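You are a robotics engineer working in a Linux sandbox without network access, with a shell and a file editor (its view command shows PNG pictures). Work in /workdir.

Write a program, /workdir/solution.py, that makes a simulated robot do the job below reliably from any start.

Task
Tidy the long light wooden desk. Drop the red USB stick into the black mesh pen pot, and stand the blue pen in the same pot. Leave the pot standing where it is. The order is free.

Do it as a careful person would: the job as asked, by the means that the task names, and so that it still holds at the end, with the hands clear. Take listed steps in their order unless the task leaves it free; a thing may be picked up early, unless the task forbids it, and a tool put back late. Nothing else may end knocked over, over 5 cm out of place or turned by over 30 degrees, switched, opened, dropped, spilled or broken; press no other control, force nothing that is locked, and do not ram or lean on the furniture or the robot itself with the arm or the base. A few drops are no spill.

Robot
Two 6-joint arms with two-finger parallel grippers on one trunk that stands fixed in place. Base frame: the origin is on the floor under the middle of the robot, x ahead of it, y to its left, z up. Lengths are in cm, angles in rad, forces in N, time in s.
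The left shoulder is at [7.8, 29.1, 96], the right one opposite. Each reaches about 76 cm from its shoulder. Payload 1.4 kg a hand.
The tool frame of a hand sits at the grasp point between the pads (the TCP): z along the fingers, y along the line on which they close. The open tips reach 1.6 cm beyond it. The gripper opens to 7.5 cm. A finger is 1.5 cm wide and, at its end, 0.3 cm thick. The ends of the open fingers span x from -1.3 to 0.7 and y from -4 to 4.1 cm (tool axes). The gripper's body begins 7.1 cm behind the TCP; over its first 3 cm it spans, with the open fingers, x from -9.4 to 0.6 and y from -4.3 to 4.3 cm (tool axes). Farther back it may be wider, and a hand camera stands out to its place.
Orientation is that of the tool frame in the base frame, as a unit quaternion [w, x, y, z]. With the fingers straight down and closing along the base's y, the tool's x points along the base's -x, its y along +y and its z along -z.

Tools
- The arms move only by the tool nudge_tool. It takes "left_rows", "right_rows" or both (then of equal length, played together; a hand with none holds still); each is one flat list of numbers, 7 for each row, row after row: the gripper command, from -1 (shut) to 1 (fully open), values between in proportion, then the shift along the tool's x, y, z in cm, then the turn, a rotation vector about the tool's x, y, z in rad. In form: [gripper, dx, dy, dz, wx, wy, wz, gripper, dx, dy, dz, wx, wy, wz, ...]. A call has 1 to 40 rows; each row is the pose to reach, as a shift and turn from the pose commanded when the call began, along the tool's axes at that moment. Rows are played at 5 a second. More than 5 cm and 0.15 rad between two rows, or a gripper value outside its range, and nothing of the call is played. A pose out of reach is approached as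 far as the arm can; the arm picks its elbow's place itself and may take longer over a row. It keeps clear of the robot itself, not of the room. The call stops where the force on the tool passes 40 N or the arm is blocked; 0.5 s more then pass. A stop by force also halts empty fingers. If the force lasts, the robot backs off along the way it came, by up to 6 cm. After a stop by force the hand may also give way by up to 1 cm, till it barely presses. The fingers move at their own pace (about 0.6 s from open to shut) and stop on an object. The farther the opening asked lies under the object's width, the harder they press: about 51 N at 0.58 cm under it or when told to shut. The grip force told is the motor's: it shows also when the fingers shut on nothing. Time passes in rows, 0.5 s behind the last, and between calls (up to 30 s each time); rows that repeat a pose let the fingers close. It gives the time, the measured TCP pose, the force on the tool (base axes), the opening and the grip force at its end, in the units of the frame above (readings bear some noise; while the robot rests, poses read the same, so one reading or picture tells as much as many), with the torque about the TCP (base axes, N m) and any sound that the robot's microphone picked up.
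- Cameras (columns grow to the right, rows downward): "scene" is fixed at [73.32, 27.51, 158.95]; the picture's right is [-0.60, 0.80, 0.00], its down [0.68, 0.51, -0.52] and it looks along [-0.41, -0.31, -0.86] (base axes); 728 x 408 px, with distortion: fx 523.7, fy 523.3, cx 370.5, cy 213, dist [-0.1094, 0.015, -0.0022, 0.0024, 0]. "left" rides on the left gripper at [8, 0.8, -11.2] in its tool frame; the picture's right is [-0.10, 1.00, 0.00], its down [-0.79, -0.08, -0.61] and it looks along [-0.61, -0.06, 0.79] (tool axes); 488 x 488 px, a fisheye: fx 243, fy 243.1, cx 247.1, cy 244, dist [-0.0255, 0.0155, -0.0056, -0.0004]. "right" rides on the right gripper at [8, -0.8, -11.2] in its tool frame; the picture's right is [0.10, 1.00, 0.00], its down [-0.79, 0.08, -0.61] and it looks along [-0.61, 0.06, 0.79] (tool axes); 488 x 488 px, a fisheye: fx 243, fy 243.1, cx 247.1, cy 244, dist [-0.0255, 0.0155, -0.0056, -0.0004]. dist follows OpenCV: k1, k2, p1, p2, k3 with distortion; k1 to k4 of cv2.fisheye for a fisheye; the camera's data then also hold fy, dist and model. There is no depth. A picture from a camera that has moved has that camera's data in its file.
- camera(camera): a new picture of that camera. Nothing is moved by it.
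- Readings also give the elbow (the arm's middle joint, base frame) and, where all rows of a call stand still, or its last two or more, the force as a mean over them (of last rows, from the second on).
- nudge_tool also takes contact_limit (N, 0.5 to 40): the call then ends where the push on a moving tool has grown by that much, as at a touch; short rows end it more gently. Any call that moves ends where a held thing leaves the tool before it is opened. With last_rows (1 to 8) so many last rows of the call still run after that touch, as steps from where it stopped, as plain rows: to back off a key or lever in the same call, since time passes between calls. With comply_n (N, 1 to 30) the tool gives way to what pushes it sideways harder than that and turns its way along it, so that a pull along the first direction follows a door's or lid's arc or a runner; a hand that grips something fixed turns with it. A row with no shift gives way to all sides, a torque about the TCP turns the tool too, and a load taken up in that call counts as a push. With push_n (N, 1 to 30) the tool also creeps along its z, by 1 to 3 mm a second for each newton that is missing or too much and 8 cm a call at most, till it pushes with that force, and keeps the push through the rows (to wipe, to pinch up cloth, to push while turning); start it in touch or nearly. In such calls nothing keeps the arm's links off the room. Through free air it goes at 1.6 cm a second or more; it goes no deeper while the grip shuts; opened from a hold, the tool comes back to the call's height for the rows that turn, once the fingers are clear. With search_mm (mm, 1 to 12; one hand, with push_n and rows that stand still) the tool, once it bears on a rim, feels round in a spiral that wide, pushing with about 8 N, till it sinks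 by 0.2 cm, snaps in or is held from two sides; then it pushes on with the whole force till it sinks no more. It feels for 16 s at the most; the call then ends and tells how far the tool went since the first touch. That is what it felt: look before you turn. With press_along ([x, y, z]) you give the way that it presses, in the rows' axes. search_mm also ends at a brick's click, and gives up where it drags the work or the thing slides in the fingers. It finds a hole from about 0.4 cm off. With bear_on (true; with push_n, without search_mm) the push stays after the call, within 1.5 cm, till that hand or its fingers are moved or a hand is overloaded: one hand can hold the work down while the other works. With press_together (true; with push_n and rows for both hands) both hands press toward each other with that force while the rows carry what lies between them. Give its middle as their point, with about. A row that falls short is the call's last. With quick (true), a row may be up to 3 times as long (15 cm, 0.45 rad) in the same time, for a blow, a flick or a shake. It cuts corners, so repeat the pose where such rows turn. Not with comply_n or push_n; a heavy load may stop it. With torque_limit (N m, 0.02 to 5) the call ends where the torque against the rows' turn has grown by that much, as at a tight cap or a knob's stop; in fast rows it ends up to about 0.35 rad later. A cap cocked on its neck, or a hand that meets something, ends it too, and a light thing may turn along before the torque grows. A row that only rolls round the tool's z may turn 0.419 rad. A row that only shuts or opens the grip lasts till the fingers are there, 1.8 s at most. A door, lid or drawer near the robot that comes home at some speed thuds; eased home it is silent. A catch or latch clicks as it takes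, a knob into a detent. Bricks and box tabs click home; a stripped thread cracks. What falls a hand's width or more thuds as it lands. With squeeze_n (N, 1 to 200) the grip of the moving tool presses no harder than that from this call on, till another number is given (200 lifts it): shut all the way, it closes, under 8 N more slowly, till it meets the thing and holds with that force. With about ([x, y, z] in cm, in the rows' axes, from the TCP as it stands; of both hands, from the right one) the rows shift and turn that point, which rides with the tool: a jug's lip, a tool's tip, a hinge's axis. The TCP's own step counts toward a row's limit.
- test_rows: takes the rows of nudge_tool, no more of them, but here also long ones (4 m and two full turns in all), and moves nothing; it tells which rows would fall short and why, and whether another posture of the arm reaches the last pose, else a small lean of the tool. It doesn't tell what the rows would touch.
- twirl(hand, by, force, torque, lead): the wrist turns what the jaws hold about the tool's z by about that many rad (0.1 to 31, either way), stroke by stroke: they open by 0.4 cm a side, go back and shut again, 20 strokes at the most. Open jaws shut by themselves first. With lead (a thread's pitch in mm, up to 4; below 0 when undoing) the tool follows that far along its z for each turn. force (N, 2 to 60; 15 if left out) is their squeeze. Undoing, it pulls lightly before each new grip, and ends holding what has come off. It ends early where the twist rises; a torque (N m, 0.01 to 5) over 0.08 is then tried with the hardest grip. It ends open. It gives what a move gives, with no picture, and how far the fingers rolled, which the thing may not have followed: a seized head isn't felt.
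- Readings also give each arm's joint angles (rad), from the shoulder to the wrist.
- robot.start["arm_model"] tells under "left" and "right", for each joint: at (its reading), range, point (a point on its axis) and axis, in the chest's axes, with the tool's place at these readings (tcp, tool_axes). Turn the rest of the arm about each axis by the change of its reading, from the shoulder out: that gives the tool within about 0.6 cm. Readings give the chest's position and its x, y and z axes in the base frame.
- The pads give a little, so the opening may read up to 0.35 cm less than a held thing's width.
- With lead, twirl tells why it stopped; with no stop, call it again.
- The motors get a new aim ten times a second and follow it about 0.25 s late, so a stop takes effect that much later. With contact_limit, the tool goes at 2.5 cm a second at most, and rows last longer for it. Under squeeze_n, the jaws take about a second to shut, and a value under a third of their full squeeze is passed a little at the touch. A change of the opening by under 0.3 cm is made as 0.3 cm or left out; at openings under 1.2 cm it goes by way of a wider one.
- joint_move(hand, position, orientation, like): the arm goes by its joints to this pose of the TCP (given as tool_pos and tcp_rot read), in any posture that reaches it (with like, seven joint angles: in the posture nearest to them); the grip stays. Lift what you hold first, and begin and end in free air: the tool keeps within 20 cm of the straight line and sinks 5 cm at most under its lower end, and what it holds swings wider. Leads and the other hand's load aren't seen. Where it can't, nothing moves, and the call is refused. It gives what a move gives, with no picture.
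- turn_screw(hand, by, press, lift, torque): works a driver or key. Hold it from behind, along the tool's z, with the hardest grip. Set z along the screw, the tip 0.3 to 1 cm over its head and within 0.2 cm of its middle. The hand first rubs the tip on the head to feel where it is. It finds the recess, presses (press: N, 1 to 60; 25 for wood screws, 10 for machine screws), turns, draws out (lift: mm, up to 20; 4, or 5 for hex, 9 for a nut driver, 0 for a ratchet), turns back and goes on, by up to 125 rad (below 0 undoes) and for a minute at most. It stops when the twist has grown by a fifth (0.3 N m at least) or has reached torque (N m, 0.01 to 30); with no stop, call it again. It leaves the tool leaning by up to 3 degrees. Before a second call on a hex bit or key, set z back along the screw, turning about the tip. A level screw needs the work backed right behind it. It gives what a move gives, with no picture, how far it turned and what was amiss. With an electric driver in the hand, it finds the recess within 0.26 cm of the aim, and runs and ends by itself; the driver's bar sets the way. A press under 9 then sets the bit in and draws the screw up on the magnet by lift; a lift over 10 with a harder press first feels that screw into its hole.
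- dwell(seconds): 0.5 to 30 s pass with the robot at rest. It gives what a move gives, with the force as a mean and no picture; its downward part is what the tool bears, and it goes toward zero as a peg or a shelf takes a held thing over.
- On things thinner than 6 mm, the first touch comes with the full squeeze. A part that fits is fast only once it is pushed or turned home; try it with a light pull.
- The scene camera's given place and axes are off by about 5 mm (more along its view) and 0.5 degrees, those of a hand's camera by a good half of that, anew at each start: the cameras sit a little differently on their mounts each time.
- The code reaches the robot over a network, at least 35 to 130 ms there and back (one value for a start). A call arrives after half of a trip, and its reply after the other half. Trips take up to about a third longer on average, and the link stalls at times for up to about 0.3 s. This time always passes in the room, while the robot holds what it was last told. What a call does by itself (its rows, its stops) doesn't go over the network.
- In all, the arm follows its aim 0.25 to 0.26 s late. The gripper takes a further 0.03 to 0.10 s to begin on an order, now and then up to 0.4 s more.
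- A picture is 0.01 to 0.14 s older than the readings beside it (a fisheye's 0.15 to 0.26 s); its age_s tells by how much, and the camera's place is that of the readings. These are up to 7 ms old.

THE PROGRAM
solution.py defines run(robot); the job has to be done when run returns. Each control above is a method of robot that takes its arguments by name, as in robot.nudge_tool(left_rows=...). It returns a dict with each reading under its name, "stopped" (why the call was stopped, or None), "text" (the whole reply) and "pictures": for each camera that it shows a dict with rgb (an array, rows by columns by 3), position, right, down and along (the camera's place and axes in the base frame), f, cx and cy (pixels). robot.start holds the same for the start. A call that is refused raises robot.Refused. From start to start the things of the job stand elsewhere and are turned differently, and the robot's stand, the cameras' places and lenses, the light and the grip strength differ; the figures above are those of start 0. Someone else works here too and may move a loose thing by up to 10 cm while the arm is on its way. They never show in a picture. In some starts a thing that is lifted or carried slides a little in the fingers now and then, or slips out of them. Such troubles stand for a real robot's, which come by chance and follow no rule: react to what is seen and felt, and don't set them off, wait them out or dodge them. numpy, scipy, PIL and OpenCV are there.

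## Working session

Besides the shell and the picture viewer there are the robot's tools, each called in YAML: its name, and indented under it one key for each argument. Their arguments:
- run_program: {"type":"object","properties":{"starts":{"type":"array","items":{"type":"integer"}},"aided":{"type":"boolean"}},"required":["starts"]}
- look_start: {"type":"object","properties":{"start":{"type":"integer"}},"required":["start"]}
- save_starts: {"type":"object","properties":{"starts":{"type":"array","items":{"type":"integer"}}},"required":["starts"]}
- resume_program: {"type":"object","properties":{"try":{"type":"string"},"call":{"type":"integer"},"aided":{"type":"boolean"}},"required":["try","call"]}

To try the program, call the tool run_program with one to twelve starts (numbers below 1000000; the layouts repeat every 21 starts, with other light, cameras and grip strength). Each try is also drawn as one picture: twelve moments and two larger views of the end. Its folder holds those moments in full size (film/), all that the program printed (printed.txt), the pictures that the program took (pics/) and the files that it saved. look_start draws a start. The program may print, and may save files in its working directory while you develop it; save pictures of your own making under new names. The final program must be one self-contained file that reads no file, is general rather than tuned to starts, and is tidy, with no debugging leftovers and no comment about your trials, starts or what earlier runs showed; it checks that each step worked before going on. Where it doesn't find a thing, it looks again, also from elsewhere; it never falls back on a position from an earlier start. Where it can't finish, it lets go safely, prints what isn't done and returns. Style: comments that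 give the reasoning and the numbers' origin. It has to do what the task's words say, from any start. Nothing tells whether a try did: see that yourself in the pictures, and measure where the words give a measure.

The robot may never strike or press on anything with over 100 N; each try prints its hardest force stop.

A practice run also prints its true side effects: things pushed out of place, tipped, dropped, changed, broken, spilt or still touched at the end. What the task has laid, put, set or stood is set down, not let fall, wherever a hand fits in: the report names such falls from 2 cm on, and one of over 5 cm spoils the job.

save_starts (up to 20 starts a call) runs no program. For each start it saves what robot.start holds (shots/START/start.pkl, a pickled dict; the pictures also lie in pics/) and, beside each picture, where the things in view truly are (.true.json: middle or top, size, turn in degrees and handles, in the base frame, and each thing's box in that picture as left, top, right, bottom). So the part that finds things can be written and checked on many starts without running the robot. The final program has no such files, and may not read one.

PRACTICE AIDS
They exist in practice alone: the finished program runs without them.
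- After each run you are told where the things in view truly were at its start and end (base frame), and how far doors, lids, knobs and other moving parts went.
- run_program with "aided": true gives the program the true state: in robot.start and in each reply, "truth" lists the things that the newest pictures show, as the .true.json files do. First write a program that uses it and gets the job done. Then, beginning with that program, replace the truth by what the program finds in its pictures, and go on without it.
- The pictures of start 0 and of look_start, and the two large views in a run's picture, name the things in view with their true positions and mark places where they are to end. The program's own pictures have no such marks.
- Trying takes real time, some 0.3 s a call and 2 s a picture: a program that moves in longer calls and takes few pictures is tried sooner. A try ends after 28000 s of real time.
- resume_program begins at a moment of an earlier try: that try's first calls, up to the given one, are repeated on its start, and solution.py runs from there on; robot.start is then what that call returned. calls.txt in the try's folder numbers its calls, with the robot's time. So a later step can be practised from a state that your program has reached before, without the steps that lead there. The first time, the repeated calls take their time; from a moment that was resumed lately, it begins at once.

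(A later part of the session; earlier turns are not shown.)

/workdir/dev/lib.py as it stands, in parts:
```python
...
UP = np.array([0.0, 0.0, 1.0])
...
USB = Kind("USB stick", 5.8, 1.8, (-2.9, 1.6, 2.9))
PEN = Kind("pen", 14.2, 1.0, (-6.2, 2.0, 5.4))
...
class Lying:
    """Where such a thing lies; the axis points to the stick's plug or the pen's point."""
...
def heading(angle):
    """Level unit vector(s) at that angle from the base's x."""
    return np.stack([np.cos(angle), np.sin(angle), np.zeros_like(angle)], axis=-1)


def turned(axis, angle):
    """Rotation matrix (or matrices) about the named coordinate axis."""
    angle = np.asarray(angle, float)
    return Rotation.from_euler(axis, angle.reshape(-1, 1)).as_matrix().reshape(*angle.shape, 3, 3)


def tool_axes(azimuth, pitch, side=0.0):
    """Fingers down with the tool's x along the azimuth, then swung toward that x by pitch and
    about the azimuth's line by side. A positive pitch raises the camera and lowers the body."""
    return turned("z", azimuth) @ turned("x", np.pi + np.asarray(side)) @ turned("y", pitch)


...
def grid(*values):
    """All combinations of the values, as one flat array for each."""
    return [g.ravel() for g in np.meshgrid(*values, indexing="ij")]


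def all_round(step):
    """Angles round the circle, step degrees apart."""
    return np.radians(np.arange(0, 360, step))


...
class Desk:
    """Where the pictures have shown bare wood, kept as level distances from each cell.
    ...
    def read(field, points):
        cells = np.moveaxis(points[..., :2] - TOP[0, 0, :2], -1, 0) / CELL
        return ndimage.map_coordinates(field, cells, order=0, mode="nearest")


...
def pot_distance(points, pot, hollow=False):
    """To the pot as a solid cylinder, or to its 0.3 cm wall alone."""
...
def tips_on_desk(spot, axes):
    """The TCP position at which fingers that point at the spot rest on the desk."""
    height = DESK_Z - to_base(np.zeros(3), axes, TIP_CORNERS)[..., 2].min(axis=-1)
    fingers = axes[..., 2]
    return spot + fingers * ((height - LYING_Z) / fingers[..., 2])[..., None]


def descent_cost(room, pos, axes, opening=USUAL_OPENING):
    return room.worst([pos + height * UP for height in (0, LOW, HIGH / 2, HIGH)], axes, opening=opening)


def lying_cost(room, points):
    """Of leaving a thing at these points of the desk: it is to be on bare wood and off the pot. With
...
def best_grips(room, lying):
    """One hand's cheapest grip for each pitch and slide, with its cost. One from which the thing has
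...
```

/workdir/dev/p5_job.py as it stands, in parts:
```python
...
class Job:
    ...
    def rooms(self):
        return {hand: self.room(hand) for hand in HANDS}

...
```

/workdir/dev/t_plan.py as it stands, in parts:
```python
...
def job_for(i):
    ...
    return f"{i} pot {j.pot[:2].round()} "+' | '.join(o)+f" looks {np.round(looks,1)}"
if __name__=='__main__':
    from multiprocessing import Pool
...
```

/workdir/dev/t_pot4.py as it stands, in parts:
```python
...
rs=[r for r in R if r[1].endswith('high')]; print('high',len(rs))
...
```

```bash
cd /workdir/dev; cat > t_push2.py <<'EOF'
from t_plan import *
import ast
cases=[ast.literal_eval(l[:l.index(' pot [')]) for l in open('push_a.txt') if 'NONE' in l]
def f(r):
    j,T=job_for(r[0]); rs=j.rooms(); k=USB if r[1]==USB.name else PEN; out=[str(r)+str(j.pot[:2].round())]
    ly=Lying(k,np.array([*(j.pot[:2]+r[3]),70.5]),heading(np.radians(r[4])))
    for q in range(8):
        way=turned('z',q*np.pi/4)@ly.axis
        swept=np.array([ly.points+s*5*way for s in np.linspace(0,1,4)]); gaps=pot_distance(swept,j.pot).min(axis=-1)
        if gaps.min()<min(gaps[0]-.1,2): continue
        s=f"   q{q} way {way[:2].round(1)} endgap {gaps[-1]:.1f} speck {Desk.read(j.desk.to_speck,swept[-1]).min():.1f} lc {lying_cost(rs['left'],swept[-1]):.1f}"
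        az,pitch,side=grid(all_round(20),np.radians([-45,-30,-15,0,15]),np.radians([-45,-30,-15,0,15,30,45]))
        axes=tool_axes(az,pitch,side)
        size=np.abs((ly.points-ly.centre)@way).max() if q%2==0 else 1.3
        size=max(size,k.width/2)
        pos=tips_on_desk(ly.centre-way*(size+1.5),axes)
        for h,room in rs.items():
            c=[descent_cost(room,pos+sh*way,axes,0.) for sh in (0,2,4,6)]; m=np.max(c,axis=0); hid=heading(az)@way<-.3
            i=np.argmin(m+1000*hid); s+=f" | {h[0]} start {c[0].min():.1f} all {m.min():.1f} vis {m[i]:.1f} {np.degrees([az[i],pitch[i],side[i]]).round()}"
        out.append(s)
    return '\n'.join(out)
if __name__=='__main__':
    from multiprocessing import Pool
    print('\n'.join(Pool().map(f,cases)))
EOF
OMP_NUM_THREADS=1 python t_push2.py
```

```text
(0, 'pen', 'by pot', [8.3, -1.7], -157, 0.8, None)[55.  8.]
   q0 way [-0.9 -0.4] endgap 0.8 speck 3.3 lc 105.0 | l start 7.8 all 110.3 vis 110.3 [100. -30. -30.] | r start 235.4 all 235.4 vis 235.4 [100. -45. -45.]
   q1 way [-0.4 -0.9] endgap 4.4 speck 2.1 lc 105.5 | l start 4.7 all 203.2 vis 205.5 [280. -15.  45.] | r start 202.1 all 202.3 vis 203.1 [340.   0.  45.]
   q2 way [ 0.4 -0.9] endgap 5.8 speck 0.0 lc 110.0 | l start 6.7 all 202.6 vis 202.6 [280.   0.  30.] | r start 201.5 all 202.8 vis 202.8 [340.  15.  30.]
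   q3 way [ 0.9 -0.4] endgap 5.0 speck 0.0 lc 112.2 | l start 110.3 all 201.9 vis 201.9 [280.   0.  30.] | r start 201.4 all 202.5 vis 202.5 [ 80.  15. -45.]
   q4 way [0.9 0.4] endgap 2.8 speck 0.3 lc 211.8 | l start 1.1 all 202.5 vis 202.5 [280.  15.  15.] | r start 0.4 all 3.3 vis 101.9 [120.  15. -45.]
(3, 'pen', 'moved', [-23.5, 11.2], -8, 15.4, ('r', 1.0, 20, 24, -20, 0.0))[39. -7.]
   q0 way [ 1.  -0.1] endgap 10.9 speck 1.7 lc 108.0 | l start 108.3 all 108.3 vis 109.3 [80.  0. 45.] | r start 108.3 all 108.9 vis 108.9 [260.   0. -45.]
   q1 way [0.8 0.6] endgap 14.2 speck 0.0 lc 110.2 | l start 105.3 all 105.3 vis 105.3 [ 60. -45.  45.] | r start 105.3 all 105.3 vis 105.3 [300. -45. -45.]
   q2 way [0.1 1. ] endgap 17.9 speck 0.3 lc 109.8 | l start 102.5 all 102.5 vis 102.5 [ 60. -45.  45.] | r start 102.5 all 102.5 vis 105.2 [340. -45. -15.]
   q3 way [-0.6  0.8] endgap 20.1 speck 0.0 lc 110.2 | l start 101.0 all 105.5 vis 105.5 [ 60. -45.  30.] | r start 1.6 all 104.8 vis 106.1 [220.  15. -45.]
   q4 way [-1.   0.1] endgap 20.0 speck 0.0 lc 110.2 | l start 0.0 all 0.5 vis 0.5 [ 80. -30.  45.] | r start 0.0 all 0.6 vis 0.6 [260. -15. -45.]
   q5 way [-0.8 -0.6] endgap 17.7 speck 0.0 lc 110.2 | l start 0.7 all 105.9 vis 106.2 [120.   0.  45.] | r start 0.7 all 105.9 vis 105.9 [300. -45. -45.]
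   q6 way [-0.1 -1. ] endgap 14.0 speck 0.0 lc 110.2 | l start 101.9 all 103.3 vis 103.9 [240.  15. -45.] | r start 101.9 all 102.8 vis 102.8 [300. -45. -45.]
   q7 way [ 0.6 -0.8] endgap 10.8 speck 0.0 lc 110.2 | l start 104.4 all 105.1 vis 105.2 [ 40. -45.  30.] | r start 104.4 all 104.4 vis 104.4 [300. -45. -45.]
(4, 'USB stick', 'by pot', [1.1, 6.3], -13, 2.4, None)[61. -3.]
   q0 way [ 1.  -0.2] endgap 2.6 speck 0.3 lc 209.0 | l start 0.0 all 0.5 vis 0.5 [240.   0.  45.] | r start 0.0 all 202.3 vis 202.3 [ 80.  15. -45.]
   q1 way [0.8 0.5] endgap 5.9 speck 0.0 lc 107.9 | l start 0.5 all 1.2 vis 3.7 [100. -45. -30.] | r start 1.8 all 102.0 vis 104.3 [300.  15.  45.]
   q2 way [0.2 1. ] endgap 7.4 speck 0.0 lc 106.2 | l start 102.3 all 102.3 vis 102.3 [180. -30.  45.] | r start 104.0 all 104.8 vis 202.8 [340.  15.  30.]
   q3 way [-0.5  0.8] endgap 6.0 speck 1.2 lc 103.4 | l start 102.5 all 102.5 vis 102.6 [200. -30.  45.] | r start 201.6 all 203.0 vis 203.5 [ 80.  15. -30.]
   q4 way [-1.   0.2] endgap 2.8 speck 0.0 lc 205.7 | l start 2.3 all 2.3 vis 2.3 [200. -30.  45.] | r start 201.9 all 202.9 vis 202.9 [ 80.  15. -30.]
(4, 'USB stick', 'by pot', [8.7, -2.3], -34, 2.3, None)[61. -3.]
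   q0 way [ 0.8 -0.6] endgap 7.0 speck 0.0 lc 113.1 | l start 201.8 all 235.4 vis 235.4 [  0. -45. -45.] | r start 201.7 all 204.1 vis 204.1 [340.  15.  45.]
   q1 way [1.  0.2] endgap 7.2 speck 0.0 lc 113.5 | l start 201.4 all 235.4 vis 235.4 [  0. -45. -45.] | r start 5.0 all 203.9 vis 203.9 [340.  15.  45.]
   q2 way [0.6 0.8] endgap 5.7 speck 0.0 lc 112.1 | l start 201.7 all 235.4 vis 235.4 [  0. -45. -45.] | r start 4.7 all 204.2 vis 204.2 [340.  15.  45.]
   q3 way [-0.2  1. ] endgap 2.8 speck 0.0 lc 210.3 | l start 235.4 all 235.4 vis 235.4 [  0. -45. -45.] | r start 6.5 all 204.6 vis 205.6 [ 60.  15. -45.]
   q7 way [ 0.2 -1. ] endgap 5.2 speck 0.0 lc 110.4 | l start 202.1 all 235.4 vis 235.4 [  0. -45. -45.] | r start 201.4 all 204.7 vis 204.7 [340.  15.  45.]
(4, 'USB stick', 'by pot', [8.1, 3.9], -107, 3.4, None)[61. -3.]
   q0 way [-0.3 -1. ] endgap 2.6 speck 0.0 lc 209.7 | l start 6.2 all 111.4 vis 111.4 [240.   0.  45.] | r start 216.4 all 235.4 vis 235.4 [  0. -45. -45.]
   q1 way [ 0.5 -0.9] endgap 6.1 speck 0.0 lc 110.5 | l start 2.9 all 203.1 vis 203.1 [ 20.  15. -45.] | r start 201.9 all 203.1 vis 203.1 [340.  15.  45.]
   q2 way [ 1.  -0.3] endgap 8.0 speck 0.0 lc 111.6 | l start 3.1 all 212.4 vis 212.4 [280.  15.  45.] | r start 201.9 all 235.4 vis 235.4 [  0. -45. -45.]
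   q3 way [0.9 0.5] endgap 8.2 speck 0.0 lc 111.0 | l start 7.2 all 203.3 vis 203.3 [ 20.  15. -45.] | r start 201.5 all 235.4 vis 235.4 [  0. -45. -45.]
   q4 way [0.3 1. ] endgap 6.5 speck 1.3 lc 107.2 | l start 201.9 all 203.1 vis 203.1 [ 20.  15. -45.] | r start 201.5 all 203.1 vis 203.1 [340.  15.  45.]
   q5 way [-0.5  0.9] endgap 3.4 speck 0.0 lc 107.6 | l start 202.4 all 203.2 vis 203.2 [ 20.  15. -45.] | r start 201.5 all 203.0 vis 207.8 [ 60.  15. -45.]
(5, 'pen', 'moved', [-21.6, 29.9], 118, 25.9, None)[ 38. -11.]
   q0 way [-0.5  0.9] endgap 30.8 speck 0.0 lc 110.2 | l start 0.0 all 1.1 vis 1.1 [ 60. -30.  45.] | r start 0.0 all 101.1 vis 101.5 [220.  15. -45.]
   q1 way [-1.   0.3] endgap 30.1 speck 0.0 lc 110.2 | l start 0.3 all 106.1 vis 106.1 [ 60. -45.  45.] | r start 0.4 all 106.4 vis 106.4 [260. -30. -45.]
   q2 way [-0.9 -0.5] endgap 27.1 speck 0.0 lc 110.2 | l start 0.7 all 106.2 vis 106.2 [260.   0. -45.] | r start 0.9 all 106.6 vis 106.6 [300. -45. -30.]
   q3 way [-0.3 -1. ] endgap 23.3 speck 0.0 lc 110.2 | l start 101.4 all 102.8 vis 103.4 [260.  15. -45.] | r start 101.4 all 103.3 vis 103.3 [280. -45. -45.]
   q4 way [ 0.5 -0.9] endgap 21.0 speck 0.4 lc 109.0 | l start 106.5 all 106.5 vis 106.7 [240.  15. -45.] | r start 109.1 all 109.1 vis 109.1 [220. -15. -45.]
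   q5 way [ 1.  -0.3] endgap 21.9 speck 0.6 lc 107.2 | l start 105.4 all 105.4 vis 105.4 [ 60. -45.  45.] | r start 106.1 all 106.3 vis 106.3 [280. -45. -30.]
   q6 way [0.9 0.5] endgap 25.4 speck 0.0 lc 108.3 | l start 103.9 all 103.9 vis 103.9 [ 60. -45.  45.] | r start 104.3 all 104.5 vis 104.7 [300. -45. -30.]
   q7 way [0.3 1. ] endgap 29.0 speck 0.6 lc 109.3 | l start 102.7 all 102.7 vis 102.7 [ 60. -45.  45.] | r start 102.8 all 103.2 vis 107.3 [160.  15. -15.]
(5, 'pen', 'moved', [-21.1, 14.0], 118, 15.4, ('r', 0.9, -45, -24, 0, 9.6))[ 38. -11.]
   q0 way [-0.5  0.9] endgap 19.5 speck 0.0 lc 110.2 | l start 0.0 all 0.9 vis 0.9 [ 80. -30.  30.] | r start 0.0 all 0.8 vis 101.7 [140.  15.  30.]
   q1 way [-1.   0.3] endgap 20.4 speck 0.0 lc 110.2 | l start 0.1 all 105.2 vis 105.2 [ 60. -45.  45.] | r start 0.1 all 105.2 vis 105.9 [260.   0. -30.]
   q2 way [-0.9 -0.5] endgap 18.8 speck 0.0 lc 110.2 | l start 0.4 all 106.0 vis 106.2 [120.   0.  45.] | r start 0.4 all 106.0 vis 106.0 [300. -45. -45.]
   q3 way [-0.3 -1. ] endgap 15.5 speck 0.0 lc 110.2 | l start 1.0 all 102.2 vis 103.4 [240.  15. -45.] | r start 1.0 all 102.2 vis 102.2 [300. -45. -45.]
   q4 way [ 0.5 -0.9] endgap 11.8 speck 0.0 lc 109.3 | l start 106.2 all 106.2 vis 106.4 [ 40. -45.  30.] | r start 106.3 all 106.3 vis 106.3 [300. -45. -45.]
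   q5 way [ 1.  -0.3] endgap 10.4 speck 2.8 lc 4.6 | l start 104.6 all 104.6 vis 104.6 [ 60. -45.  45.] | r start 104.6 all 105.2 vis 105.2 [300. -45. -30.]
   q6 way [0.9 0.5] endgap 12.7 speck 2.2 lc 105.3 | l start 103.2 all 103.2 vis 103.2 [ 60. -45.  45.] | r start 103.2 all 103.2 vis 103.2 [300. -45. -45.]
   q7 way [0.3 1. ] endgap 16.6 speck 1.5 lc 107.8 | l start 102.1 all 102.1 vis 102.1 [ 60. -45.  45.] | r start 102.1 all 102.1 vis 103.5 [120.  15.  30.]
(5, 'pen', 'moved', [-22.0, 29.4], 118, 25.8, None)[ 38. -11.]
   q0 way [-0.5  0.9] endgap 30.6 speck 0.0 lc 110.2 | l start 0.0 all 101.3 vis 101.3 [ 60. -45.  45.] | r start 0.0 all 101.4 vis 101.8 [220.  15. -45.]
   q1 way [-1.   0.3] endgap 30.0 speck 0.0 lc 110.2 | l start 0.4 all 106.2 vis 106.2 [100.   0.  45.] | r start 0.6 all 106.6 vis 106.6 [260. -30. -45.]
   q2 way [-0.9 -0.5] endgap 27.1 speck 0.0 lc 110.2 | l start 1.0 all 106.4 vis 106.5 [240.  15. -30.] | r start 1.3 all 106.5 vis 106.5 [280. -30. -45.]
   q3 way [-0.3 -1. ] endgap 23.2 speck 0.0 lc 110.2 | l start 101.6 all 103.3 vis 104.0 [260.  15. -45.] | r start 101.7 all 103.9 vis 103.9 [280. -45. -45.]
   q4 way [ 0.5 -0.9] endgap 20.8 speck 0.8 lc 108.6 | l start 106.7 all 106.7 vis 106.7 [240.  15. -45.] | r start 109.1 all 109.1 vis 109.1 [220. -15. -45.]
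   q5 way [ 1.  -0.3] endgap 21.7 speck 0.4 lc 107.7 | l start 106.1 all 106.1 vis 106.1 [ 60. -45.  45.] | r start 106.3 all 106.3 vis 106.3 [280. -45. -30.]
   q6 way [0.9 0.5] endgap 25.2 speck 0.0 lc 108.5 | l start 104.5 all 104.5 vis 104.5 [ 60. -45.  45.] | r start 104.8 all 105.3 vis 105.3 [300. -45. -30.]
   q7 way [0.3 1. ] endgap 28.8 speck 0.6 lc 109.3 | l start 103.2 all 103.2 vis 103.2 [ 60. -45.  45.] | r start 103.2 all 103.7 vis 107.2 [160.  15. -15.]
(8, 'USB stick', 'by pot', [2.5, 5.7], 123, 1.2, None)[52. -4.]
   q0 way [-0.5  0.8] endgap 3.6 speck 0.0 lc 104.9 | l start 102.3 all 102.3 vis 102.6 [220.   0.  45.] | r start 201.9 all 203.2 vis 203.8 [ 80.  15. -30.]
   q4 way [ 0.5 -0.8] endgap 1.2 speck 1.1 lc 205.3 | l start 0.0 all 0.7 vis 0.8 [220.   0.  45.] | r start 0.0 all 103.1 vis 103.1 [280.  15.  45.]
   q5 way [ 1.  -0.2] endgap 4.7 speck 3.4 lc 3.1 | l start 0.0 all 0.1 vis 0.4 [260.  15.  30.] | r start 0.2 all 103.7 vis 103.7 [260.   0.  45.]
   q6 way [0.8 0.5] endgap 6.2 speck 3.9 lc 1.9 | l start 1.0 all 5.1 vis 101.4 [ 60. -30. -45.] | r start 102.5 all 102.5 vis 103.3 [300.  15.  30.]
   q7 way [0.2 1. ] endgap 5.6 speck 1.9 lc 102.3 | l start 102.9 all 102.9 vis 102.9 [160. -30.  45.] | r start 105.4 all 202.6 vis 202.6 [340.  15.  15.]
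(9, 'USB stick', 'by pot', [7.5, 2.7], 45, 1.5, ('l', 1.0, 15, 24, 20, 0.0))[50. -9.]
   q0 way [0.7 0.7] endgap 5.9 speck 4.7 lc 1.8 | l start 104.8 all 104.8 vis 203.0 [ 20.   0. -30.] | r start 102.6 all 104.0 vis 104.0 [140.  15. -45.]
   q1 way [-0.  1.] endgap 3.8 speck 0.9 lc 103.9 | l start 1.1 all 1.1 vis 1.1 [160. -30.  45.] | r start 0.5 all 105.1 vis 203.4 [ 80.   0. -15.]
   q5 way [-0. -1.] endgap 3.0 speck 7.0 lc 101.1 | l start 0.0 all 1.4 vis 2.0 [180. -15.  45.] | r start 0.5 all 105.0 vis 105.0 [240. -45. -30.]
   q6 way [ 0.7 -0.7] endgap 5.4 speck 8.5 lc 1.1 | l start 0.0 all 1.1 vis 102.7 [260.  15.  30.] | r start 1.1 all 203.2 vis 203.9 [340.  15.  45.]
   q7 way [ 1. -0.] endgap 6.5 speck 6.5 lc 1.8 | l start 0.9 all 2.5 vis 103.0 [260.  15.  30.] | r start 103.5 all 202.1 vis 202.1 [320. -15.  30.]
(10, 'USB stick', 'by pot', [4.8, -5.3], 25, 2.8, ('r', 2.0, -40, -24, 0, 0.0))[57.  4.]
   q0 way [0.9 0.4] endgap 4.0 speck 0.0 lc 111.6 | l start 0.1 all 203.1 vis 203.1 [ 20.  15. -30.] | r start 0.0 all 2.2 vis 2.5 [120.  15. -45.]
   q4 way [-0.9 -0.4] endgap 2.8 speck 0.3 lc 207.5 | l start 201.5 all 202.4 vis 202.6 [280.  15.  30.] | r start 5.8 all 5.8 vis 5.8 [180. -30. -45.]
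   q5 way [-0.3 -0.9] endgap 6.4 speck 3.2 lc 3.6 | l start 201.6 all 203.0 vis 203.0 [280.  15.  30.] | r start 4.1 all 4.1 vis 4.3 [180. -30. -45.]
   q6 way [ 0.4 -0.9] endgap 7.8 speck 3.9 lc 3.5 | l start 201.7 all 202.8 vis 202.8 [280.  15.  30.] | r start 103.3 all 103.3 vis 104.6 [220. -45. -30.]
   q7 way [ 0.9 -0.3] endgap 6.7 speck 1.6 lc 107.3 | l start 103.2 all 201.8 vis 201.8 [ 20.  15. -45.] | r start 2.1 all 101.5 vis 101.8 [300. -30.  45.]
(11, 'USB stick', 'by pot', [5.7, 0.6], 106, 1.7, None)[45. -1.]
   q0 way [-0.3  1. ] endgap 1.8 speck 7.5 lc 101.4 | l start 2.3 all 3.6 vis 3.6 [160. -15.  45.] | r start 0.0 all 105.1 vis 105.1 [160.  15. -45.]
   q4 way [ 0.3 -1. ] endgap 2.4 speck 5.6 lc 101.2 | l start 0.1 all 3.9 vis 5.7 [180.   0.  45.] | r start 1.6 all 203.5 vis 203.5 [340.   0.  15.]
   q5 way [ 0.9 -0.5] endgap 5.3 speck 5.4 lc 0.8 | l start 103.4 all 103.4 vis 104.4 [240.  15.  30.] | r start 201.6 all 203.3 vis 203.4 [340.   0.  45.]
   q6 way [1.  0.3] endgap 6.6 speck 8.9 lc 0.5 | l start 105.9 all 105.9 vis 203.1 [280.  15.  45.] | r start 105.4 all 105.4 vis 201.8 [320. -30.  45.]
   q7 way [0.5 0.9] endgap 5.2 speck 11.1 lc 0.5 | l start 104.3 all 104.8 vis 203.3 [20.  0.  0.] | r start 5.6 all 102.8 vis 102.8 [140.  15. -30.]
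(12, 'pen', 'by pot', [3.6, 3.6], -27, 0.9, ('l', 1.7, -45, 24, 0, 9.6))[53. -1.]
   q0 way [ 0.9 -0.5] endgap 0.9 speck 0.3 lc 205.5 | l start 0.0 all 0.6 vis 1.0 [ 60. -30. -45.] | r start 0.0 all 102.1 vis 102.1 [280.  15.  45.]
   q1 way [1.  0.3] endgap 4.4 speck 1.6 lc 102.7 | l start 103.2 all 103.5 vis 104.5 [ 60. -30. -45.] | r start 106.9 all 201.6 vis 201.6 [320. -30.  45.]
   q2 way [0.5 0.9] endgap 5.9 speck 0.8 lc 103.6 | l start 104.3 all 104.4 vis 104.4 [160. -30.  45.] | r start 201.9 all 202.3 vis 202.3 [340.  15.  15.]
   q3 way [-0.3  1. ] endgap 4.4 speck 0.3 lc 105.8 | l start 102.8 all 102.8 vis 103.1 [200.   0.  45.] | r start 201.5 all 202.9 vis 202.9 [ 80.  15. -45.]
   q4 way [-0.9  0.5] endgap 0.9 speck 0.4 lc 207.8 | l start 101.4 all 101.8 vis 101.8 [160. -45.  45.] | r start 101.1 all 202.7 vis 202.7 [ 80.  15. -30.]
(12, 'USB stick', '411', [9.0, -1.8], -4, 2.1, None)[53. -1.]
   q0 way [ 1.  -0.1] endgap 7.3 speck 9.2 lc 0.5 | l start 201.8 all 202.0 vis 202.0 [280.  15.  45.] | r start 102.1 all 103.5 vis 202.3 [ 80.  15. -15.]
   q1 way [0.8 0.7] endgap 6.0 speck 5.7 lc 0.3 | l start 201.4 all 203.2 vis 203.2 [ 20.  15. -30.] | r start 0.0 all 101.4 vis 101.5 [100.  15. -30.]
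   q2 way [0.1 1. ] endgap 3.3 speck 4.3 lc 1.0 | l start 201.5 all 203.1 vis 203.3 [ 20.  15. -30.] | r start 0.0 all 103.1 vis 105.3 [160. -15. -45.]
   q6 way [-0.1 -1. ] endgap 4.7 speck 2.6 lc 1.7 | l start 1.1 all 203.0 vis 203.4 [280.  15.  30.] | r start 102.0 all 102.0 vis 102.0 [220. -45. -30.]
   q7 way [ 0.7 -0.8] endgap 6.8 speck 5.3 lc 0.8 | l start 0.7 all 201.7 vis 201.7 [280.  15.  45.] | r start 1.2 all 103.9 vis 103.9 [220. -45. -30.]
(13, 'pen', 'moved', [-22.0, -0.2], 46, 13.8, ('r', 1.9, 20, -24, 0, 0.0))[38.  5.]
   q0 way [0.7 0.7] endgap 12.0 speck 1.9 lc 107.6 | l start 106.8 all 106.8 vis 106.8 [120.  15.  45.] | r start 106.8 all 107.1 vis 108.8 [140.  15.   0.]
   q1 way [-0.  1.] endgap 15.8 speck 0.0 lc 110.2 | l start 102.4 all 102.8 vis 102.8 [ 80. -45.  30.] | r start 102.5 all 102.5 vis 106.3 [160.  15.   0.]
   q2 way [-0.7  0.7] endgap 18.3 speck 0.0 lc 110.2 | l start 101.3 all 106.2 vis 106.2 [ 80. -45.  30.] | r start 101.3 all 106.2 vis 106.2 [240.   0. -45.]
   q3 way [-1. -0.] endgap 18.6 speck 0.0 lc 110.2 | l start 0.4 all 106.2 vis 106.2 [100.   0.  45.] | r start 0.4 all 106.2 vis 106.2 [260.   0. -45.]
   q4 way [-0.7 -0.7] endgap 16.6 speck 0.0 lc 110.2 | l start 0.0 all 1.5 vis 101.8 [120.   0.  30.] | r start 0.0 all 1.3 vis 1.3 [280. -45. -30.]
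   q5 way [ 0. -1.] endgap 13.0 speck 0.0 lc 110.2 | l start 102.8 all 102.8 vis 104.2 [240.   0. -30.] | r start 102.5 all 102.5 vis 102.5 [300. -45. -30.]
   q6 way [ 0.7 -0.7] endgap 9.5 speck 0.0 lc 110.0 | l start 104.5 all 104.5 vis 104.9 [ 60. -30.  30.] | r start 104.4 all 104.4 vis 104.4 [300. -45. -30.]
   q7 way [1. 0.] endgap 9.1 speck 0.3 lc 108.6 | l start 106.0 all 106.2 vis 106.2 [100.   0.  30.] | r start 106.0 all 106.0 vis 106.0 [300. -45. -30.]
(14, 'USB stick', 'by pot', [-9.1, 2.7], -153, 3.6, None)[32. -3.]
   q0 way [-0.9 -0.5] endgap 7.1 speck 0.0 lc 109.4 | l start 0.6 all 102.5 vis 102.5 [100. -45.  15.] | r start 0.1 all 101.6 vis 101.6 [260.  15.   0.]
   q1 way [-0.3 -1. ] endgap 4.1 speck 0.0 lc 109.3 | l start 0.6 all 102.9 vis 107.2 [240.  15.  15.] | r start 0.2 all 103.8 vis 103.8 [280.  15.   0.]
   q4 way [0.9 0.5] endgap 2.5 speck 3.7 lc 103.0 | l start 102.3 all 104.2 vis 104.2 [100. -45.  15.] | r start 101.9 all 102.2 vis 105.2 [280.  15. -15.]
   q5 way [0.3 1. ] endgap 6.1 speck 2.8 lc 3.1 | l start 102.7 all 102.7 vis 102.7 [100. -30.   0.] | r start 102.8 all 103.7 vis 108.3 [340.   0. -15.]
   q6 way [-0.5  0.9] endgap 8.2 speck 2.8 lc 4.7 | l start 2.0 all 103.0 vis 103.0 [ 80. -30.   0.] | r start 2.5 all 102.9 vis 108.4 [220. -45. -15.]
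   q7 way [-1.   0.3] endgap 8.6 speck 0.0 lc 109.4 | l start 1.7 all 104.6 vis 104.8 [ 80. -30.   0.] | r start 1.1 all 103.7 vis 103.7 [260.  15.   0.]
(14, 'USB stick', 'by pot', [-7.5, 0.1], 142, 1.5, None)[32. -3.]
   q0 way [-0.8  0.6] endgap 5.3 speck 0.0 lc 108.2 | l start 102.4 all 104.7 vis 104.7 [ 80.  15. -15.] | r start 2.1 all 104.3 vis 105.7 [240. -45.   0.]
   q1 way [-1.  -0.1] endgap 6.4 speck 0.0 lc 108.9 | l start 103.6 all 108.8 vis 112.3 [ 80.   0. -45.] | r start 109.6 all 112.4 vis 112.4 [220. -45.  30.]
   q2 way [-0.6 -0.8] endgap 6.0 speck 0.0 lc 108.9 | l start 1.6 all 103.3 vis 108.4 [160. -45.  30.] | r start 1.1 all 103.7 vis 103.7 [260.  15.  15.]
   q3 way [ 0.1 -1. ] endgap 4.1 speck 0.0 lc 109.3 | l start 1.4 all 102.3 vis 105.4 [20.  0. 15.] | r start 0.4 all 102.3 vis 102.3 [260. -15.  15.]
   q7 way [-0.1  1. ] endgap 2.7 speck 3.2 lc 103.7 | l start 1.4 all 102.3 vis 102.3 [100. -15. -15.] | r start 1.5 all 102.3 vis 105.7 [  0.   0. -15.]
(15, 'USB stick', 'by pot', [6.4, 1.6], 124, 2.2, None)[41. -6.]
   q0 way [-0.6  0.8] endgap 2.2 speck 4.6 lc 101.3 | l start 0.0 all 0.1 vis 0.1 [140. -30.  45.] | r start 0.0 all 2.6 vis 101.4 [160.  15. -30.]
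   q4 way [ 0.6 -0.8] endgap 3.6 speck 0.6 lc 103.9 | l start 0.0 all 0.1 vis 0.4 [220.  15.  30.] | r start 0.2 all 203.4 vis 203.5 [340.   0.   0.]
   q5 way [ 1.  -0.2] endgap 6.2 speck 2.8 lc 1.1 | l start 101.6 all 101.9 vis 103.9 [ 40. -30. -45.] | r start 103.8 all 202.5 vis 202.5 [80. 15. 15.]
   q6 way [0.8 0.6] endgap 7.2 speck 6.8 lc 0.2 | l start 102.5 all 102.5 vis 102.5 [140. -30.  45.] | r start 102.0 all 102.7 vis 104.0 [140.  15. -30.]
   q7 way [0.2 1. ] endgap 5.7 speck 8.4 lc 0.4 | l start 0.9 all 0.9 vis 0.9 [180.   0.  45.] | r start 0.4 all 1.3 vis 1.3 [160.  15. -30.]
(18, 'pen', 'by pot', [-5.1, 1.7], 48, 0.9, None)[ 32. -14.]
   q0 way [0.7 0.7] endgap 0.9 speck 1.1 lc 204.9 | l start 102.4 all 103.4 vis 103.4 [100. -30.   0.] | r start 0.1 all 103.6 vis 105.7 [100.   0. -15.]
   q1 way [-0.1  1. ] endgap 4.5 speck 0.8 lc 105.2 | l start 103.7 all 103.7 vis 103.7 [100. -45. -15.] | r start 2.6 all 103.9 vis 103.9 [  0.   0. -45.]
   q2 way [-0.7  0.7] endgap 5.9 speck 0.0 lc 107.8 | l start 104.8 all 105.2 vis 105.2 [ 60. -45. -30.] | r start 104.5 all 106.6 vis 204.4 [ 80. -15.  30.]
   q3 way [-1.  -0.1] endgap 4.5 speck 0.3 lc 108.6 | l start 104.1 all 104.8 vis 105.9 [100. -45. -15.] | r start 104.8 all 105.7 vis 202.6 [260.  15.  30.]
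   q4 way [-0.7 -0.7] endgap 0.9 speck 1.5 lc 207.4 | l start 0.0 all 1.2 vis 1.9 [220.  15.  30.] | r start 0.0 all 1.9 vis 1.9 [240.  15.  30.]
(18, 'pen', 'by pot', [-7.0, -1.3], -39, 1.4, None)[ 32. -14.]
   q0 way [ 0.8 -0.6] endgap 1.4 speck 3.4 lc 103.3 | l start 1.6 all 104.7 vis 104.7 [ 60. -45.   0.] | r start 0.4 all 104.8 vis 104.8 [260.  15.   0.]
   q4 way [-0.8  0.6] endgap 2.0 speck 0.0 lc 210.3 | l start 102.5 all 105.2 vis 105.2 [ 60.   0. -30.] | r start 0.0 all 1.1 vis 1.1 [100.  15. -15.]
   q5 way [-1.  -0.1] endgap 5.0 speck 0.0 lc 110.2 | l start 201.7 all 203.3 vis 203.5 [240.   0.   0.] | r start 104.0 all 107.8 vis 107.8 [240. -45. -15.]
   q6 way [-0.6 -0.8] endgap 6.4 speck 0.0 lc 108.9 | l start 1.8 all 104.2 vis 107.9 [160. -45.  30.] | r start 2.1 all 103.0 vis 103.0 [260.  15.  15.]
   q7 way [ 0.1 -1. ] endgap 5.0 speck 3.3 lc 3.8 | l start 0.7 all 102.4 vis 104.0 [0. 0. 0.] | r start 0.7 all 101.7 vis 101.7 [260. -15.  15.]
(19, 'USB stick', 'by pot', [5.3, 2.2], -61, 1.7, None)[ 45. -10.]
   q0 way [ 0.5 -0.9] endgap 2.3 speck 2.8 lc 102.0 | l start 0.0 all 0.8 vis 0.9 [200.   0.  45.] | r start 0.1 all 203.3 vis 203.3 [340.  15. -15.]
   q1 way [ 1.  -0.3] endgap 5.3 speck 2.4 lc 101.5 | l start 101.8 all 102.3 vis 103.1 [ 40. -30. -45.] | r start 103.3 all 202.9 vis 202.9 [80.  0.  0.]
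   q2 way [0.9 0.5] endgap 6.7 speck 6.2 lc 0.2 | l start 103.9 all 104.9 vis 104.9 [120. -45.  30.] | r start 201.4 all 201.7 vis 201.7 [320. -15.  30.]
   q3 way [0.3 1. ] endgap 5.2 speck 7.6 lc 0.5 | l start 102.9 all 102.9 vis 103.0 [140. -30.  45.] | r start 102.1 all 102.2 vis 102.2 [160.  15. -30.]
   q4 way [-0.5  0.9] endgap 1.9 speck 3.8 lc 101.6 | l start 2.0 all 2.0 vis 2.0 [120. -45.  30.] | r start 0.0 all 203.6 vis 203.6 [ 80.   0. -15.]
(20, 'USB stick', 'by pot', [5.7, -0.5], 105, 1.4, None)[47.  4.]
   q0 way [-0.3  1. ] endgap 1.4 speck 1.8 lc 203.2 | l start 1.7 all 102.2 vis 102.2 [140. -30.  45.] | r start 0.0 all 102.3 vis 102.4 [160.  15. -45.]
   q4 way [ 0.3 -1. ] endgap 2.7 speck 7.4 lc 101.1 | l start 0.4 all 1.5 vis 1.5 [180.   0.  45.] | r start 201.4 all 202.9 vis 202.9 [340.   0.  15.]
   q5 way [ 0.9 -0.5] endgap 5.3 speck 8.2 lc 0.6 | l start 103.9 all 103.9 vis 201.5 [ 20.  15. -45.] | r start 105.9 all 203.4 vis 203.4 [340.   0.  15.]
   q6 way [1.  0.3] endgap 6.4 speck 7.2 lc 0.4 | l start 105.9 all 203.0 vis 203.0 [280.  15.  30.] | r start 103.4 all 104.5 vis 202.1 [340.   0.  45.]
   q7 way [0.5 0.9] endgap 4.9 speck 5.3 lc 0.5 | l start 103.5 all 203.4 vis 203.4 [ 20.  15. -30.] | r start 0.7 all 101.3 vis 101.3 [140.  15. -30.]
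(20, 'USB stick', 'by pot', [5.1, -2.3], 72, 1.5, None)[47.  4.]
   q0 way [0.3 1. ] endgap 1.8 speck 4.4 lc 101.4 | l start 0.4 all 203.3 vis 203.6 [ 20.   0. -45.] | r start 0.0 all 1.0 vis 1.2 [140.  15. -30.]
   q4 way [-0.3 -1. ] endgap 2.2 speck 8.4 lc 101.3 | l start 0.1 all 203.1 vis 203.6 [280.  15.  30.] | r start 2.2 all 2.2 vis 2.2 [220. -30. -45.]
   q5 way [ 0.5 -0.9] endgap 5.2 speck 9.8 lc 0.5 | l start 103.7 all 202.2 vis 202.2 [ 20.  15. -30.] | r start 104.1 all 104.1 vis 104.2 [220. -30. -45.]
   q6 way [ 1.  -0.3] endgap 6.6 speck 9.9 lc 0.4 | l start 201.6 all 202.1 vis 202.1 [ 20.  15. -30.] | r start 103.6 all 104.7 vis 104.7 [240. -45. -30.]
   q7 way [0.9 0.5] endgap 5.1 speck 7.9 lc 0.5 | l start 103.1 all 203.0 vis 203.0 [ 20.  15. -15.] | r start 101.1 all 101.5 vis 102.3 [120.  15. -30.]
```

```bash
cd /workdir/dev; cat > t_push3.py <<'EOF'
from t_plan import *
import ast
cases=[ast.literal_eval(l[:l.index(' pot [')]) for l in open('push_a.txt') if 'NONE' in l or 'PUSH' in l]
def f(r):
    j,T=job_for(r[0]); rs=j.rooms(); k=USB if r[1]==USB.name else PEN; out=[str(r)+str(j.pot[:2].round())]
    ly=Lying(k,np.array([*(j.pot[:2]+r[3]),70.5]),heading(np.radians(r[4]))); L=k.length
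    acr=np.cross(UP,ly.axis); D=3.5
    opts=[(s*ly.axis,0.,L/2) for s in (1,-1)]+[(s*acr,e*L,k.width/2) for s in (1,-1) for e in (-.35,0,.35)]
    az,pitch,side=grid(all_round(20),np.radians([-45,-30,-15,0,15]),np.radians([-45,-30,-15,0,15,30,45]))
    axes=tool_axes(az,pitch,side)
    for way,e,size in opts:
        lever=e*np.cross(ly.axis,way)[2]; kk=12/L**2; m=D/(1+kk*e*e)
        res=Lying(k,ly.centre+m*way,turned('z',np.arctan(m*kk*lever))@ly.axis)
        g0,g1=(pot_distance(x.points,j.pot).min() for x in (ly,res))
        if g1<min(g0-.1,k.width/2+.5): continue
        pos=tips_on_desk(ly.centre+e*ly.axis-way*(size+1.8),axes); best=[]
        for h,room in rs.items():
            c=np.max([descent_cost(room,pos+sh*way,axes,0.) for sh in (0,2.5,5)],axis=0); hid=heading(az)@way<-.3
            i=np.argmin(c+1000*hid+.5*side**2); i2=np.argmin(c); best.append((c[i],h[0],np.degrees([az[i],pitch[i],side[i]]).round(),c[i2]))
        b=min(best,key=lambda x:x[0]); anyv=min(x[3] for x in best)
        if anyv>=100: continue
        gc=min([c for room in rs.values() for c,_ in best_grips(room,res)],default=999)
        out.append(f"   way {way[:2].round(1)} e {e:.1f} push {b[0]:.1f} {b[1]} {b[2]} (any {anyv:.1f}) gap {g1:.1f} edge {Desk.read(j.desk.to_edge,res.points).min():.0f} -> grip {gc:.1f}"+(' <<<' if gc<100 and b[0]<100 else ''))
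    return '\n'.join(out)
if __name__=='__main__':
    from multiprocessing import Pool
    print('\n'.join(Pool().map(f,cases)))
EOF
OMP_NUM_THREADS=1 python t_push3.py
```

```text
(0, 'USB stick', 'by pot', [6.4, -5.1], 82, 3.1, None)[55.  8.]
   way [0.1 1. ] e 0.0 push 0.4 r [100.  15. -30.] (any 0.4) gap 3.0 edge 6 -> grip 999.0
   way [-1.   0.1] e -2.0 push 0.5 r [160. -30. -45.] (any 0.2) gap 2.9 edge 7 -> grip 999.0
   way [ 1.  -0.1] e -2.0 push 0.1 r [300. -30.  45.] (any 0.1) gap 2.7 edge 6 -> grip 999.0
   way [ 1.  -0.1] e 0.0 push 101.3 r [300. -30.  45.] (any 0.9) gap 6.6 edge 4 -> grip 9.9
(0, 'pen', 'by pot', [8.3, -1.7], -157, 0.8, None)[55.  8.]
   way [0.9 0.4] e 0.0 push 101.6 r [120.  15. -30.] (any 2.4) gap 1.9 edge 0 -> grip 999.0
(3, 'pen', 'moved', [-23.5, 11.2], -8, 15.4, ('r', 1.0, 20, 24, -20, 0.0))[39. -7.]
   way [-1.   0.1] e 0.0 push 0.1 l [ 80. -30.  30.] (any 0.1) gap 18.6 edge 0 -> grip 999.0
   way [0.1 1. ] e 5.0 push 0.0 l [ 80. -30.  30.] (any 0.0) gap 17.9 edge 0 -> grip 6.3 <<<
   way [-0.1 -1. ] e 5.0 push 0.0 r [280. -30. -30.] (any 0.0) gap 14.6 edge 0 -> grip 999.0
(4, 'USB stick', 'by pot', [1.1, 6.3], -13, 2.4, None)[61. -3.]
   way [ 1.  -0.2] e 0.0 push 0.3 l [260.   0.  45.] (any 0.2) gap 2.4 edge 2 -> grip 999.0
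   way [-1.   0.2] e 0.0 push 2.6 l [200. -30.  45.] (any 2.6) gap 2.5 edge 8 -> grip 3.8 <<<
   way [0.2 1. ] e -2.0 push 2.2 l [180. -30.  45.] (any 2.2) gap 2.0 edge 6 -> grip 4.8 <<<
(4, 'USB stick', 'by pot', [8.7, -2.3], -34, 2.3, None)[61. -3.]
(4, 'USB stick', 'by pot', [8.1, 3.9], -107, 3.4, None)[61. -3.]
(5, 'pen', 'moved', [-21.6, 29.9], 118, 25.9, None)[ 38. -11.]
   way [-0.5  0.9] e 0.0 push 0.7 l [ 80. -30.  45.] (any 0.7) gap 29.3 edge 0 -> grip 999.0
(5, 'pen', 'moved', [-21.1, 14.0], 118, 15.4, ('r', 0.9, -45, -24, 0, 9.6))[ 38. -11.]
   way [-0.5  0.9] e 0.0 push 0.5 l [ 80. -30.  30.] (any 0.5) gap 18.2 edge 0 -> grip 999.0
(5, 'pen', 'moved', [-22.0, 29.4], 118, 25.8, None)[ 38. -11.]
   way [-0.5  0.9] e 0.0 push 0.9 l [ 60. -45.  30.] (any 0.9) gap 29.2 edge 0 -> grip 999.0
(8, 'USB stick', 'by pot', [2.5, 5.7], 123, 1.2, None)[52. -4.]
   way [ 0.5 -0.8] e 0.0 push 0.4 l [260.  15.  15.] (any 0.2) gap 1.2 edge 8 -> grip 999.0
(9, 'USB stick', 'by pot', [7.5, 2.7], 45, 1.5, ('l', 1.0, 15, 24, 20, 0.0))[50. -9.]
   way [-0.7  0.7] e 2.0 push 0.5 l [180. -30.  45.] (any 0.4) gap 2.6 edge 13 -> grip 999.0
   way [ 0.7 -0.7] e -2.0 push 101.4 l [240.  15.  30.] (any 1.2) gap 4.5 edge 12 -> grip 999.0
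   way [ 0.7 -0.7] e 0.0 push 102.3 l [260.  15.  30.] (any 0.7) gap 4.1 edge 10 -> grip 6.4
   way [ 0.7 -0.7] e 2.0 push 0.4 l [260.  15.  30.] (any 0.4) gap 1.9 edge 11 -> grip 999.0
(10, 'USB stick', 'by pot', [4.8, -5.3], 25, 2.8, ('r', 2.0, -40, -24, 0, 0.0))[57.  4.]
   way [0.9 0.4] e 0.0 push 1.4 r [120.  15. -45.] (any 1.1) gap 3.3 edge 0 -> grip 999.0
   way [-0.9 -0.4] e 0.0 push 6.6 r [180. -30. -45.] (any 6.6) gap 2.8 edge 2 -> grip 5.1 <<<
(11, 'USB stick', 'by pot', [6.6, 1.4], 72, 1.9, None)[45. -1.]
   way [0.3 1. ] e 0.0 push 2.4 r [140.  15. -30.] (any 2.4) gap 3.1 edge 15 -> grip 0.8 <<<
   way [-0.3 -1. ] e 0.0 push 2.3 l [240.  15.  30.] (any 2.3) gap 1.8 edge 16 -> grip 999.0
   way [-1.   0.3] e 2.0 push 0.4 l [260.  15.  15.] (any 0.3) gap 1.5 edge 16 -> grip 999.0
(11, 'USB stick', 'by pot', [5.7, 0.6], 106, 1.7, None)[45. -1.]
   way [-0.3  1. ] e 0.0 push 3.2 l [160. -15.  45.] (any 3.2) gap 1.6 edge 18 -> grip 999.0
   way [ 0.3 -1. ] e 0.0 push 2.2 l [180.   0.  30.] (any 2.2) gap 1.9 edge 14 -> grip 1.9 <<<
(12, 'pen', 'by pot', [3.6, 3.6], -27, 0.9, ('l', 1.7, -45, 24, 0, 9.6))[53. -1.]
   way [ 0.9 -0.5] e 0.0 push 0.5 l [ 60. -30. -45.] (any 0.2) gap 0.8 edge 11 -> grip 999.0
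(12, 'pen', 'by pot', [8.1, 2.1], 145, 2.4, ('l', 1.8, -45, 18, -20, 4.8))[53. -1.]
   way [ 0.8 -0.6] e 0.0 push 0.3 l [260.  15.  15.] (any 0.1) gap 2.6 edge 10 -> grip 14.4 <<<
(12, 'USB stick', '411', [9.0, -1.8], -4, 2.1, None)[53. -1.]
   way [0.1 1. ] e -2.0 push 1.6 r [180. -15. -45.] (any 1.5) gap 3.5 edge 15 -> grip 999.0
(13, 'pen', 'moved', [-22.0, -0.2], 46, 13.8, ('r', 1.9, 20, -24, 0, 0.0))[38.  5.]
   way [-0.7 -0.7] e 0.0 push 0.4 r [280. -30. -30.] (any 0.4) gap 15.6 edge 0 -> grip 999.0
   way [ 0.7 -0.7] e 5.0 push 1.6 r [280. -45. -30.] (any 1.6) gap 10.5 edge 0 -> grip 3.9 <<<
(14, 'USB stick', 'by pot', [-9.1, 2.7], -153, 3.6, None)[32. -3.]
   way [-0.9 -0.5] e 0.0 push 1.0 r [260.  15.   0.] (any 1.0) gap 5.9 edge 0 -> grip 999.0
(14, 'USB stick', 'by pot', [-7.5, 0.1], 142, 1.5, None)[32. -3.]
(15, 'USB stick', 'by pot', [6.4, 1.6], 124, 2.2, None)[41. -6.]
   way [-0.6  0.8] e 0.0 push 0.1 l [140. -30.  45.] (any 0.1) gap 2.2 edge 18 -> grip 999.0
   way [ 0.6 -0.8] e 0.0 push 0.3 l [220.  15.  15.] (any 0.1) gap 2.8 edge 16 -> grip 0.6 <<<
   way [0.8 0.6] e -2.0 push 1.1 r [140.  15. -30.] (any 0.7) gap 1.5 edge 16 -> grip 2.4 <<<
(18, 'pen', 'by pot', [-5.1, 1.7], 48, 0.9, None)[ 32. -14.]
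   way [-0.7 -0.7] e 0.0 push 0.6 l [140. -30.  45.] (any 0.6) gap 0.9 edge 3 -> grip 8.4 <<<
(18, 'pen', 'by pot', [-7.0, -1.3], -39, 1.4, None)[ 32. -14.]
   way [-0.8  0.6] e 0.0 push 1.1 r [100.  15. -15.] (any 1.1) gap 1.5 edge 1 -> grip 999.0
   way [0.6 0.8] e -5.0 push 102.5 l [ 80. -45.  15.] (any 1.6) gap 1.5 edge 7 -> grip 2.6
(19, 'USB stick', 'by pot', [5.3, 2.2], -61, 1.7, None)[ 45. -10.]
   way [ 0.5 -0.9] e 0.0 push 0.8 l [220.  15.  30.] (any 0.5) gap 1.8 edge 14 -> grip 999.0
   way [-0.5  0.9] e 0.0 push 2.2 l [120. -45.  30.] (any 2.2) gap 1.7 edge 17 -> grip 6.8 <<<
(20, 'USB stick', 'by pot', [5.7, -0.5], 105, 1.4, None)[47.  4.]
   way [-0.3  1. ] e 0.0 push 1.5 r [200. -15. -45.] (any 1.2) gap 1.4 edge 18 -> grip 999.0
   way [ 0.3 -1. ] e 0.0 push 1.5 l [180.   0.  45.] (any 1.4) gap 2.0 edge 16 -> grip 0.8 <<<
(20, 'USB stick', 'by pot', [5.1, -2.3], 72, 1.5, None)[47.  4.]
   way [0.3 1. ] e 0.0 push 1.0 r [140.  15. -30.] (any 0.7) gap 1.6 edge 17 -> grip 999.0
   way [-0.3 -1. ] e 0.0 push 2.3 r [220. -30. -45.] (any 2.3) gap 1.7 edge 14 -> grip 4.0 <<<
```

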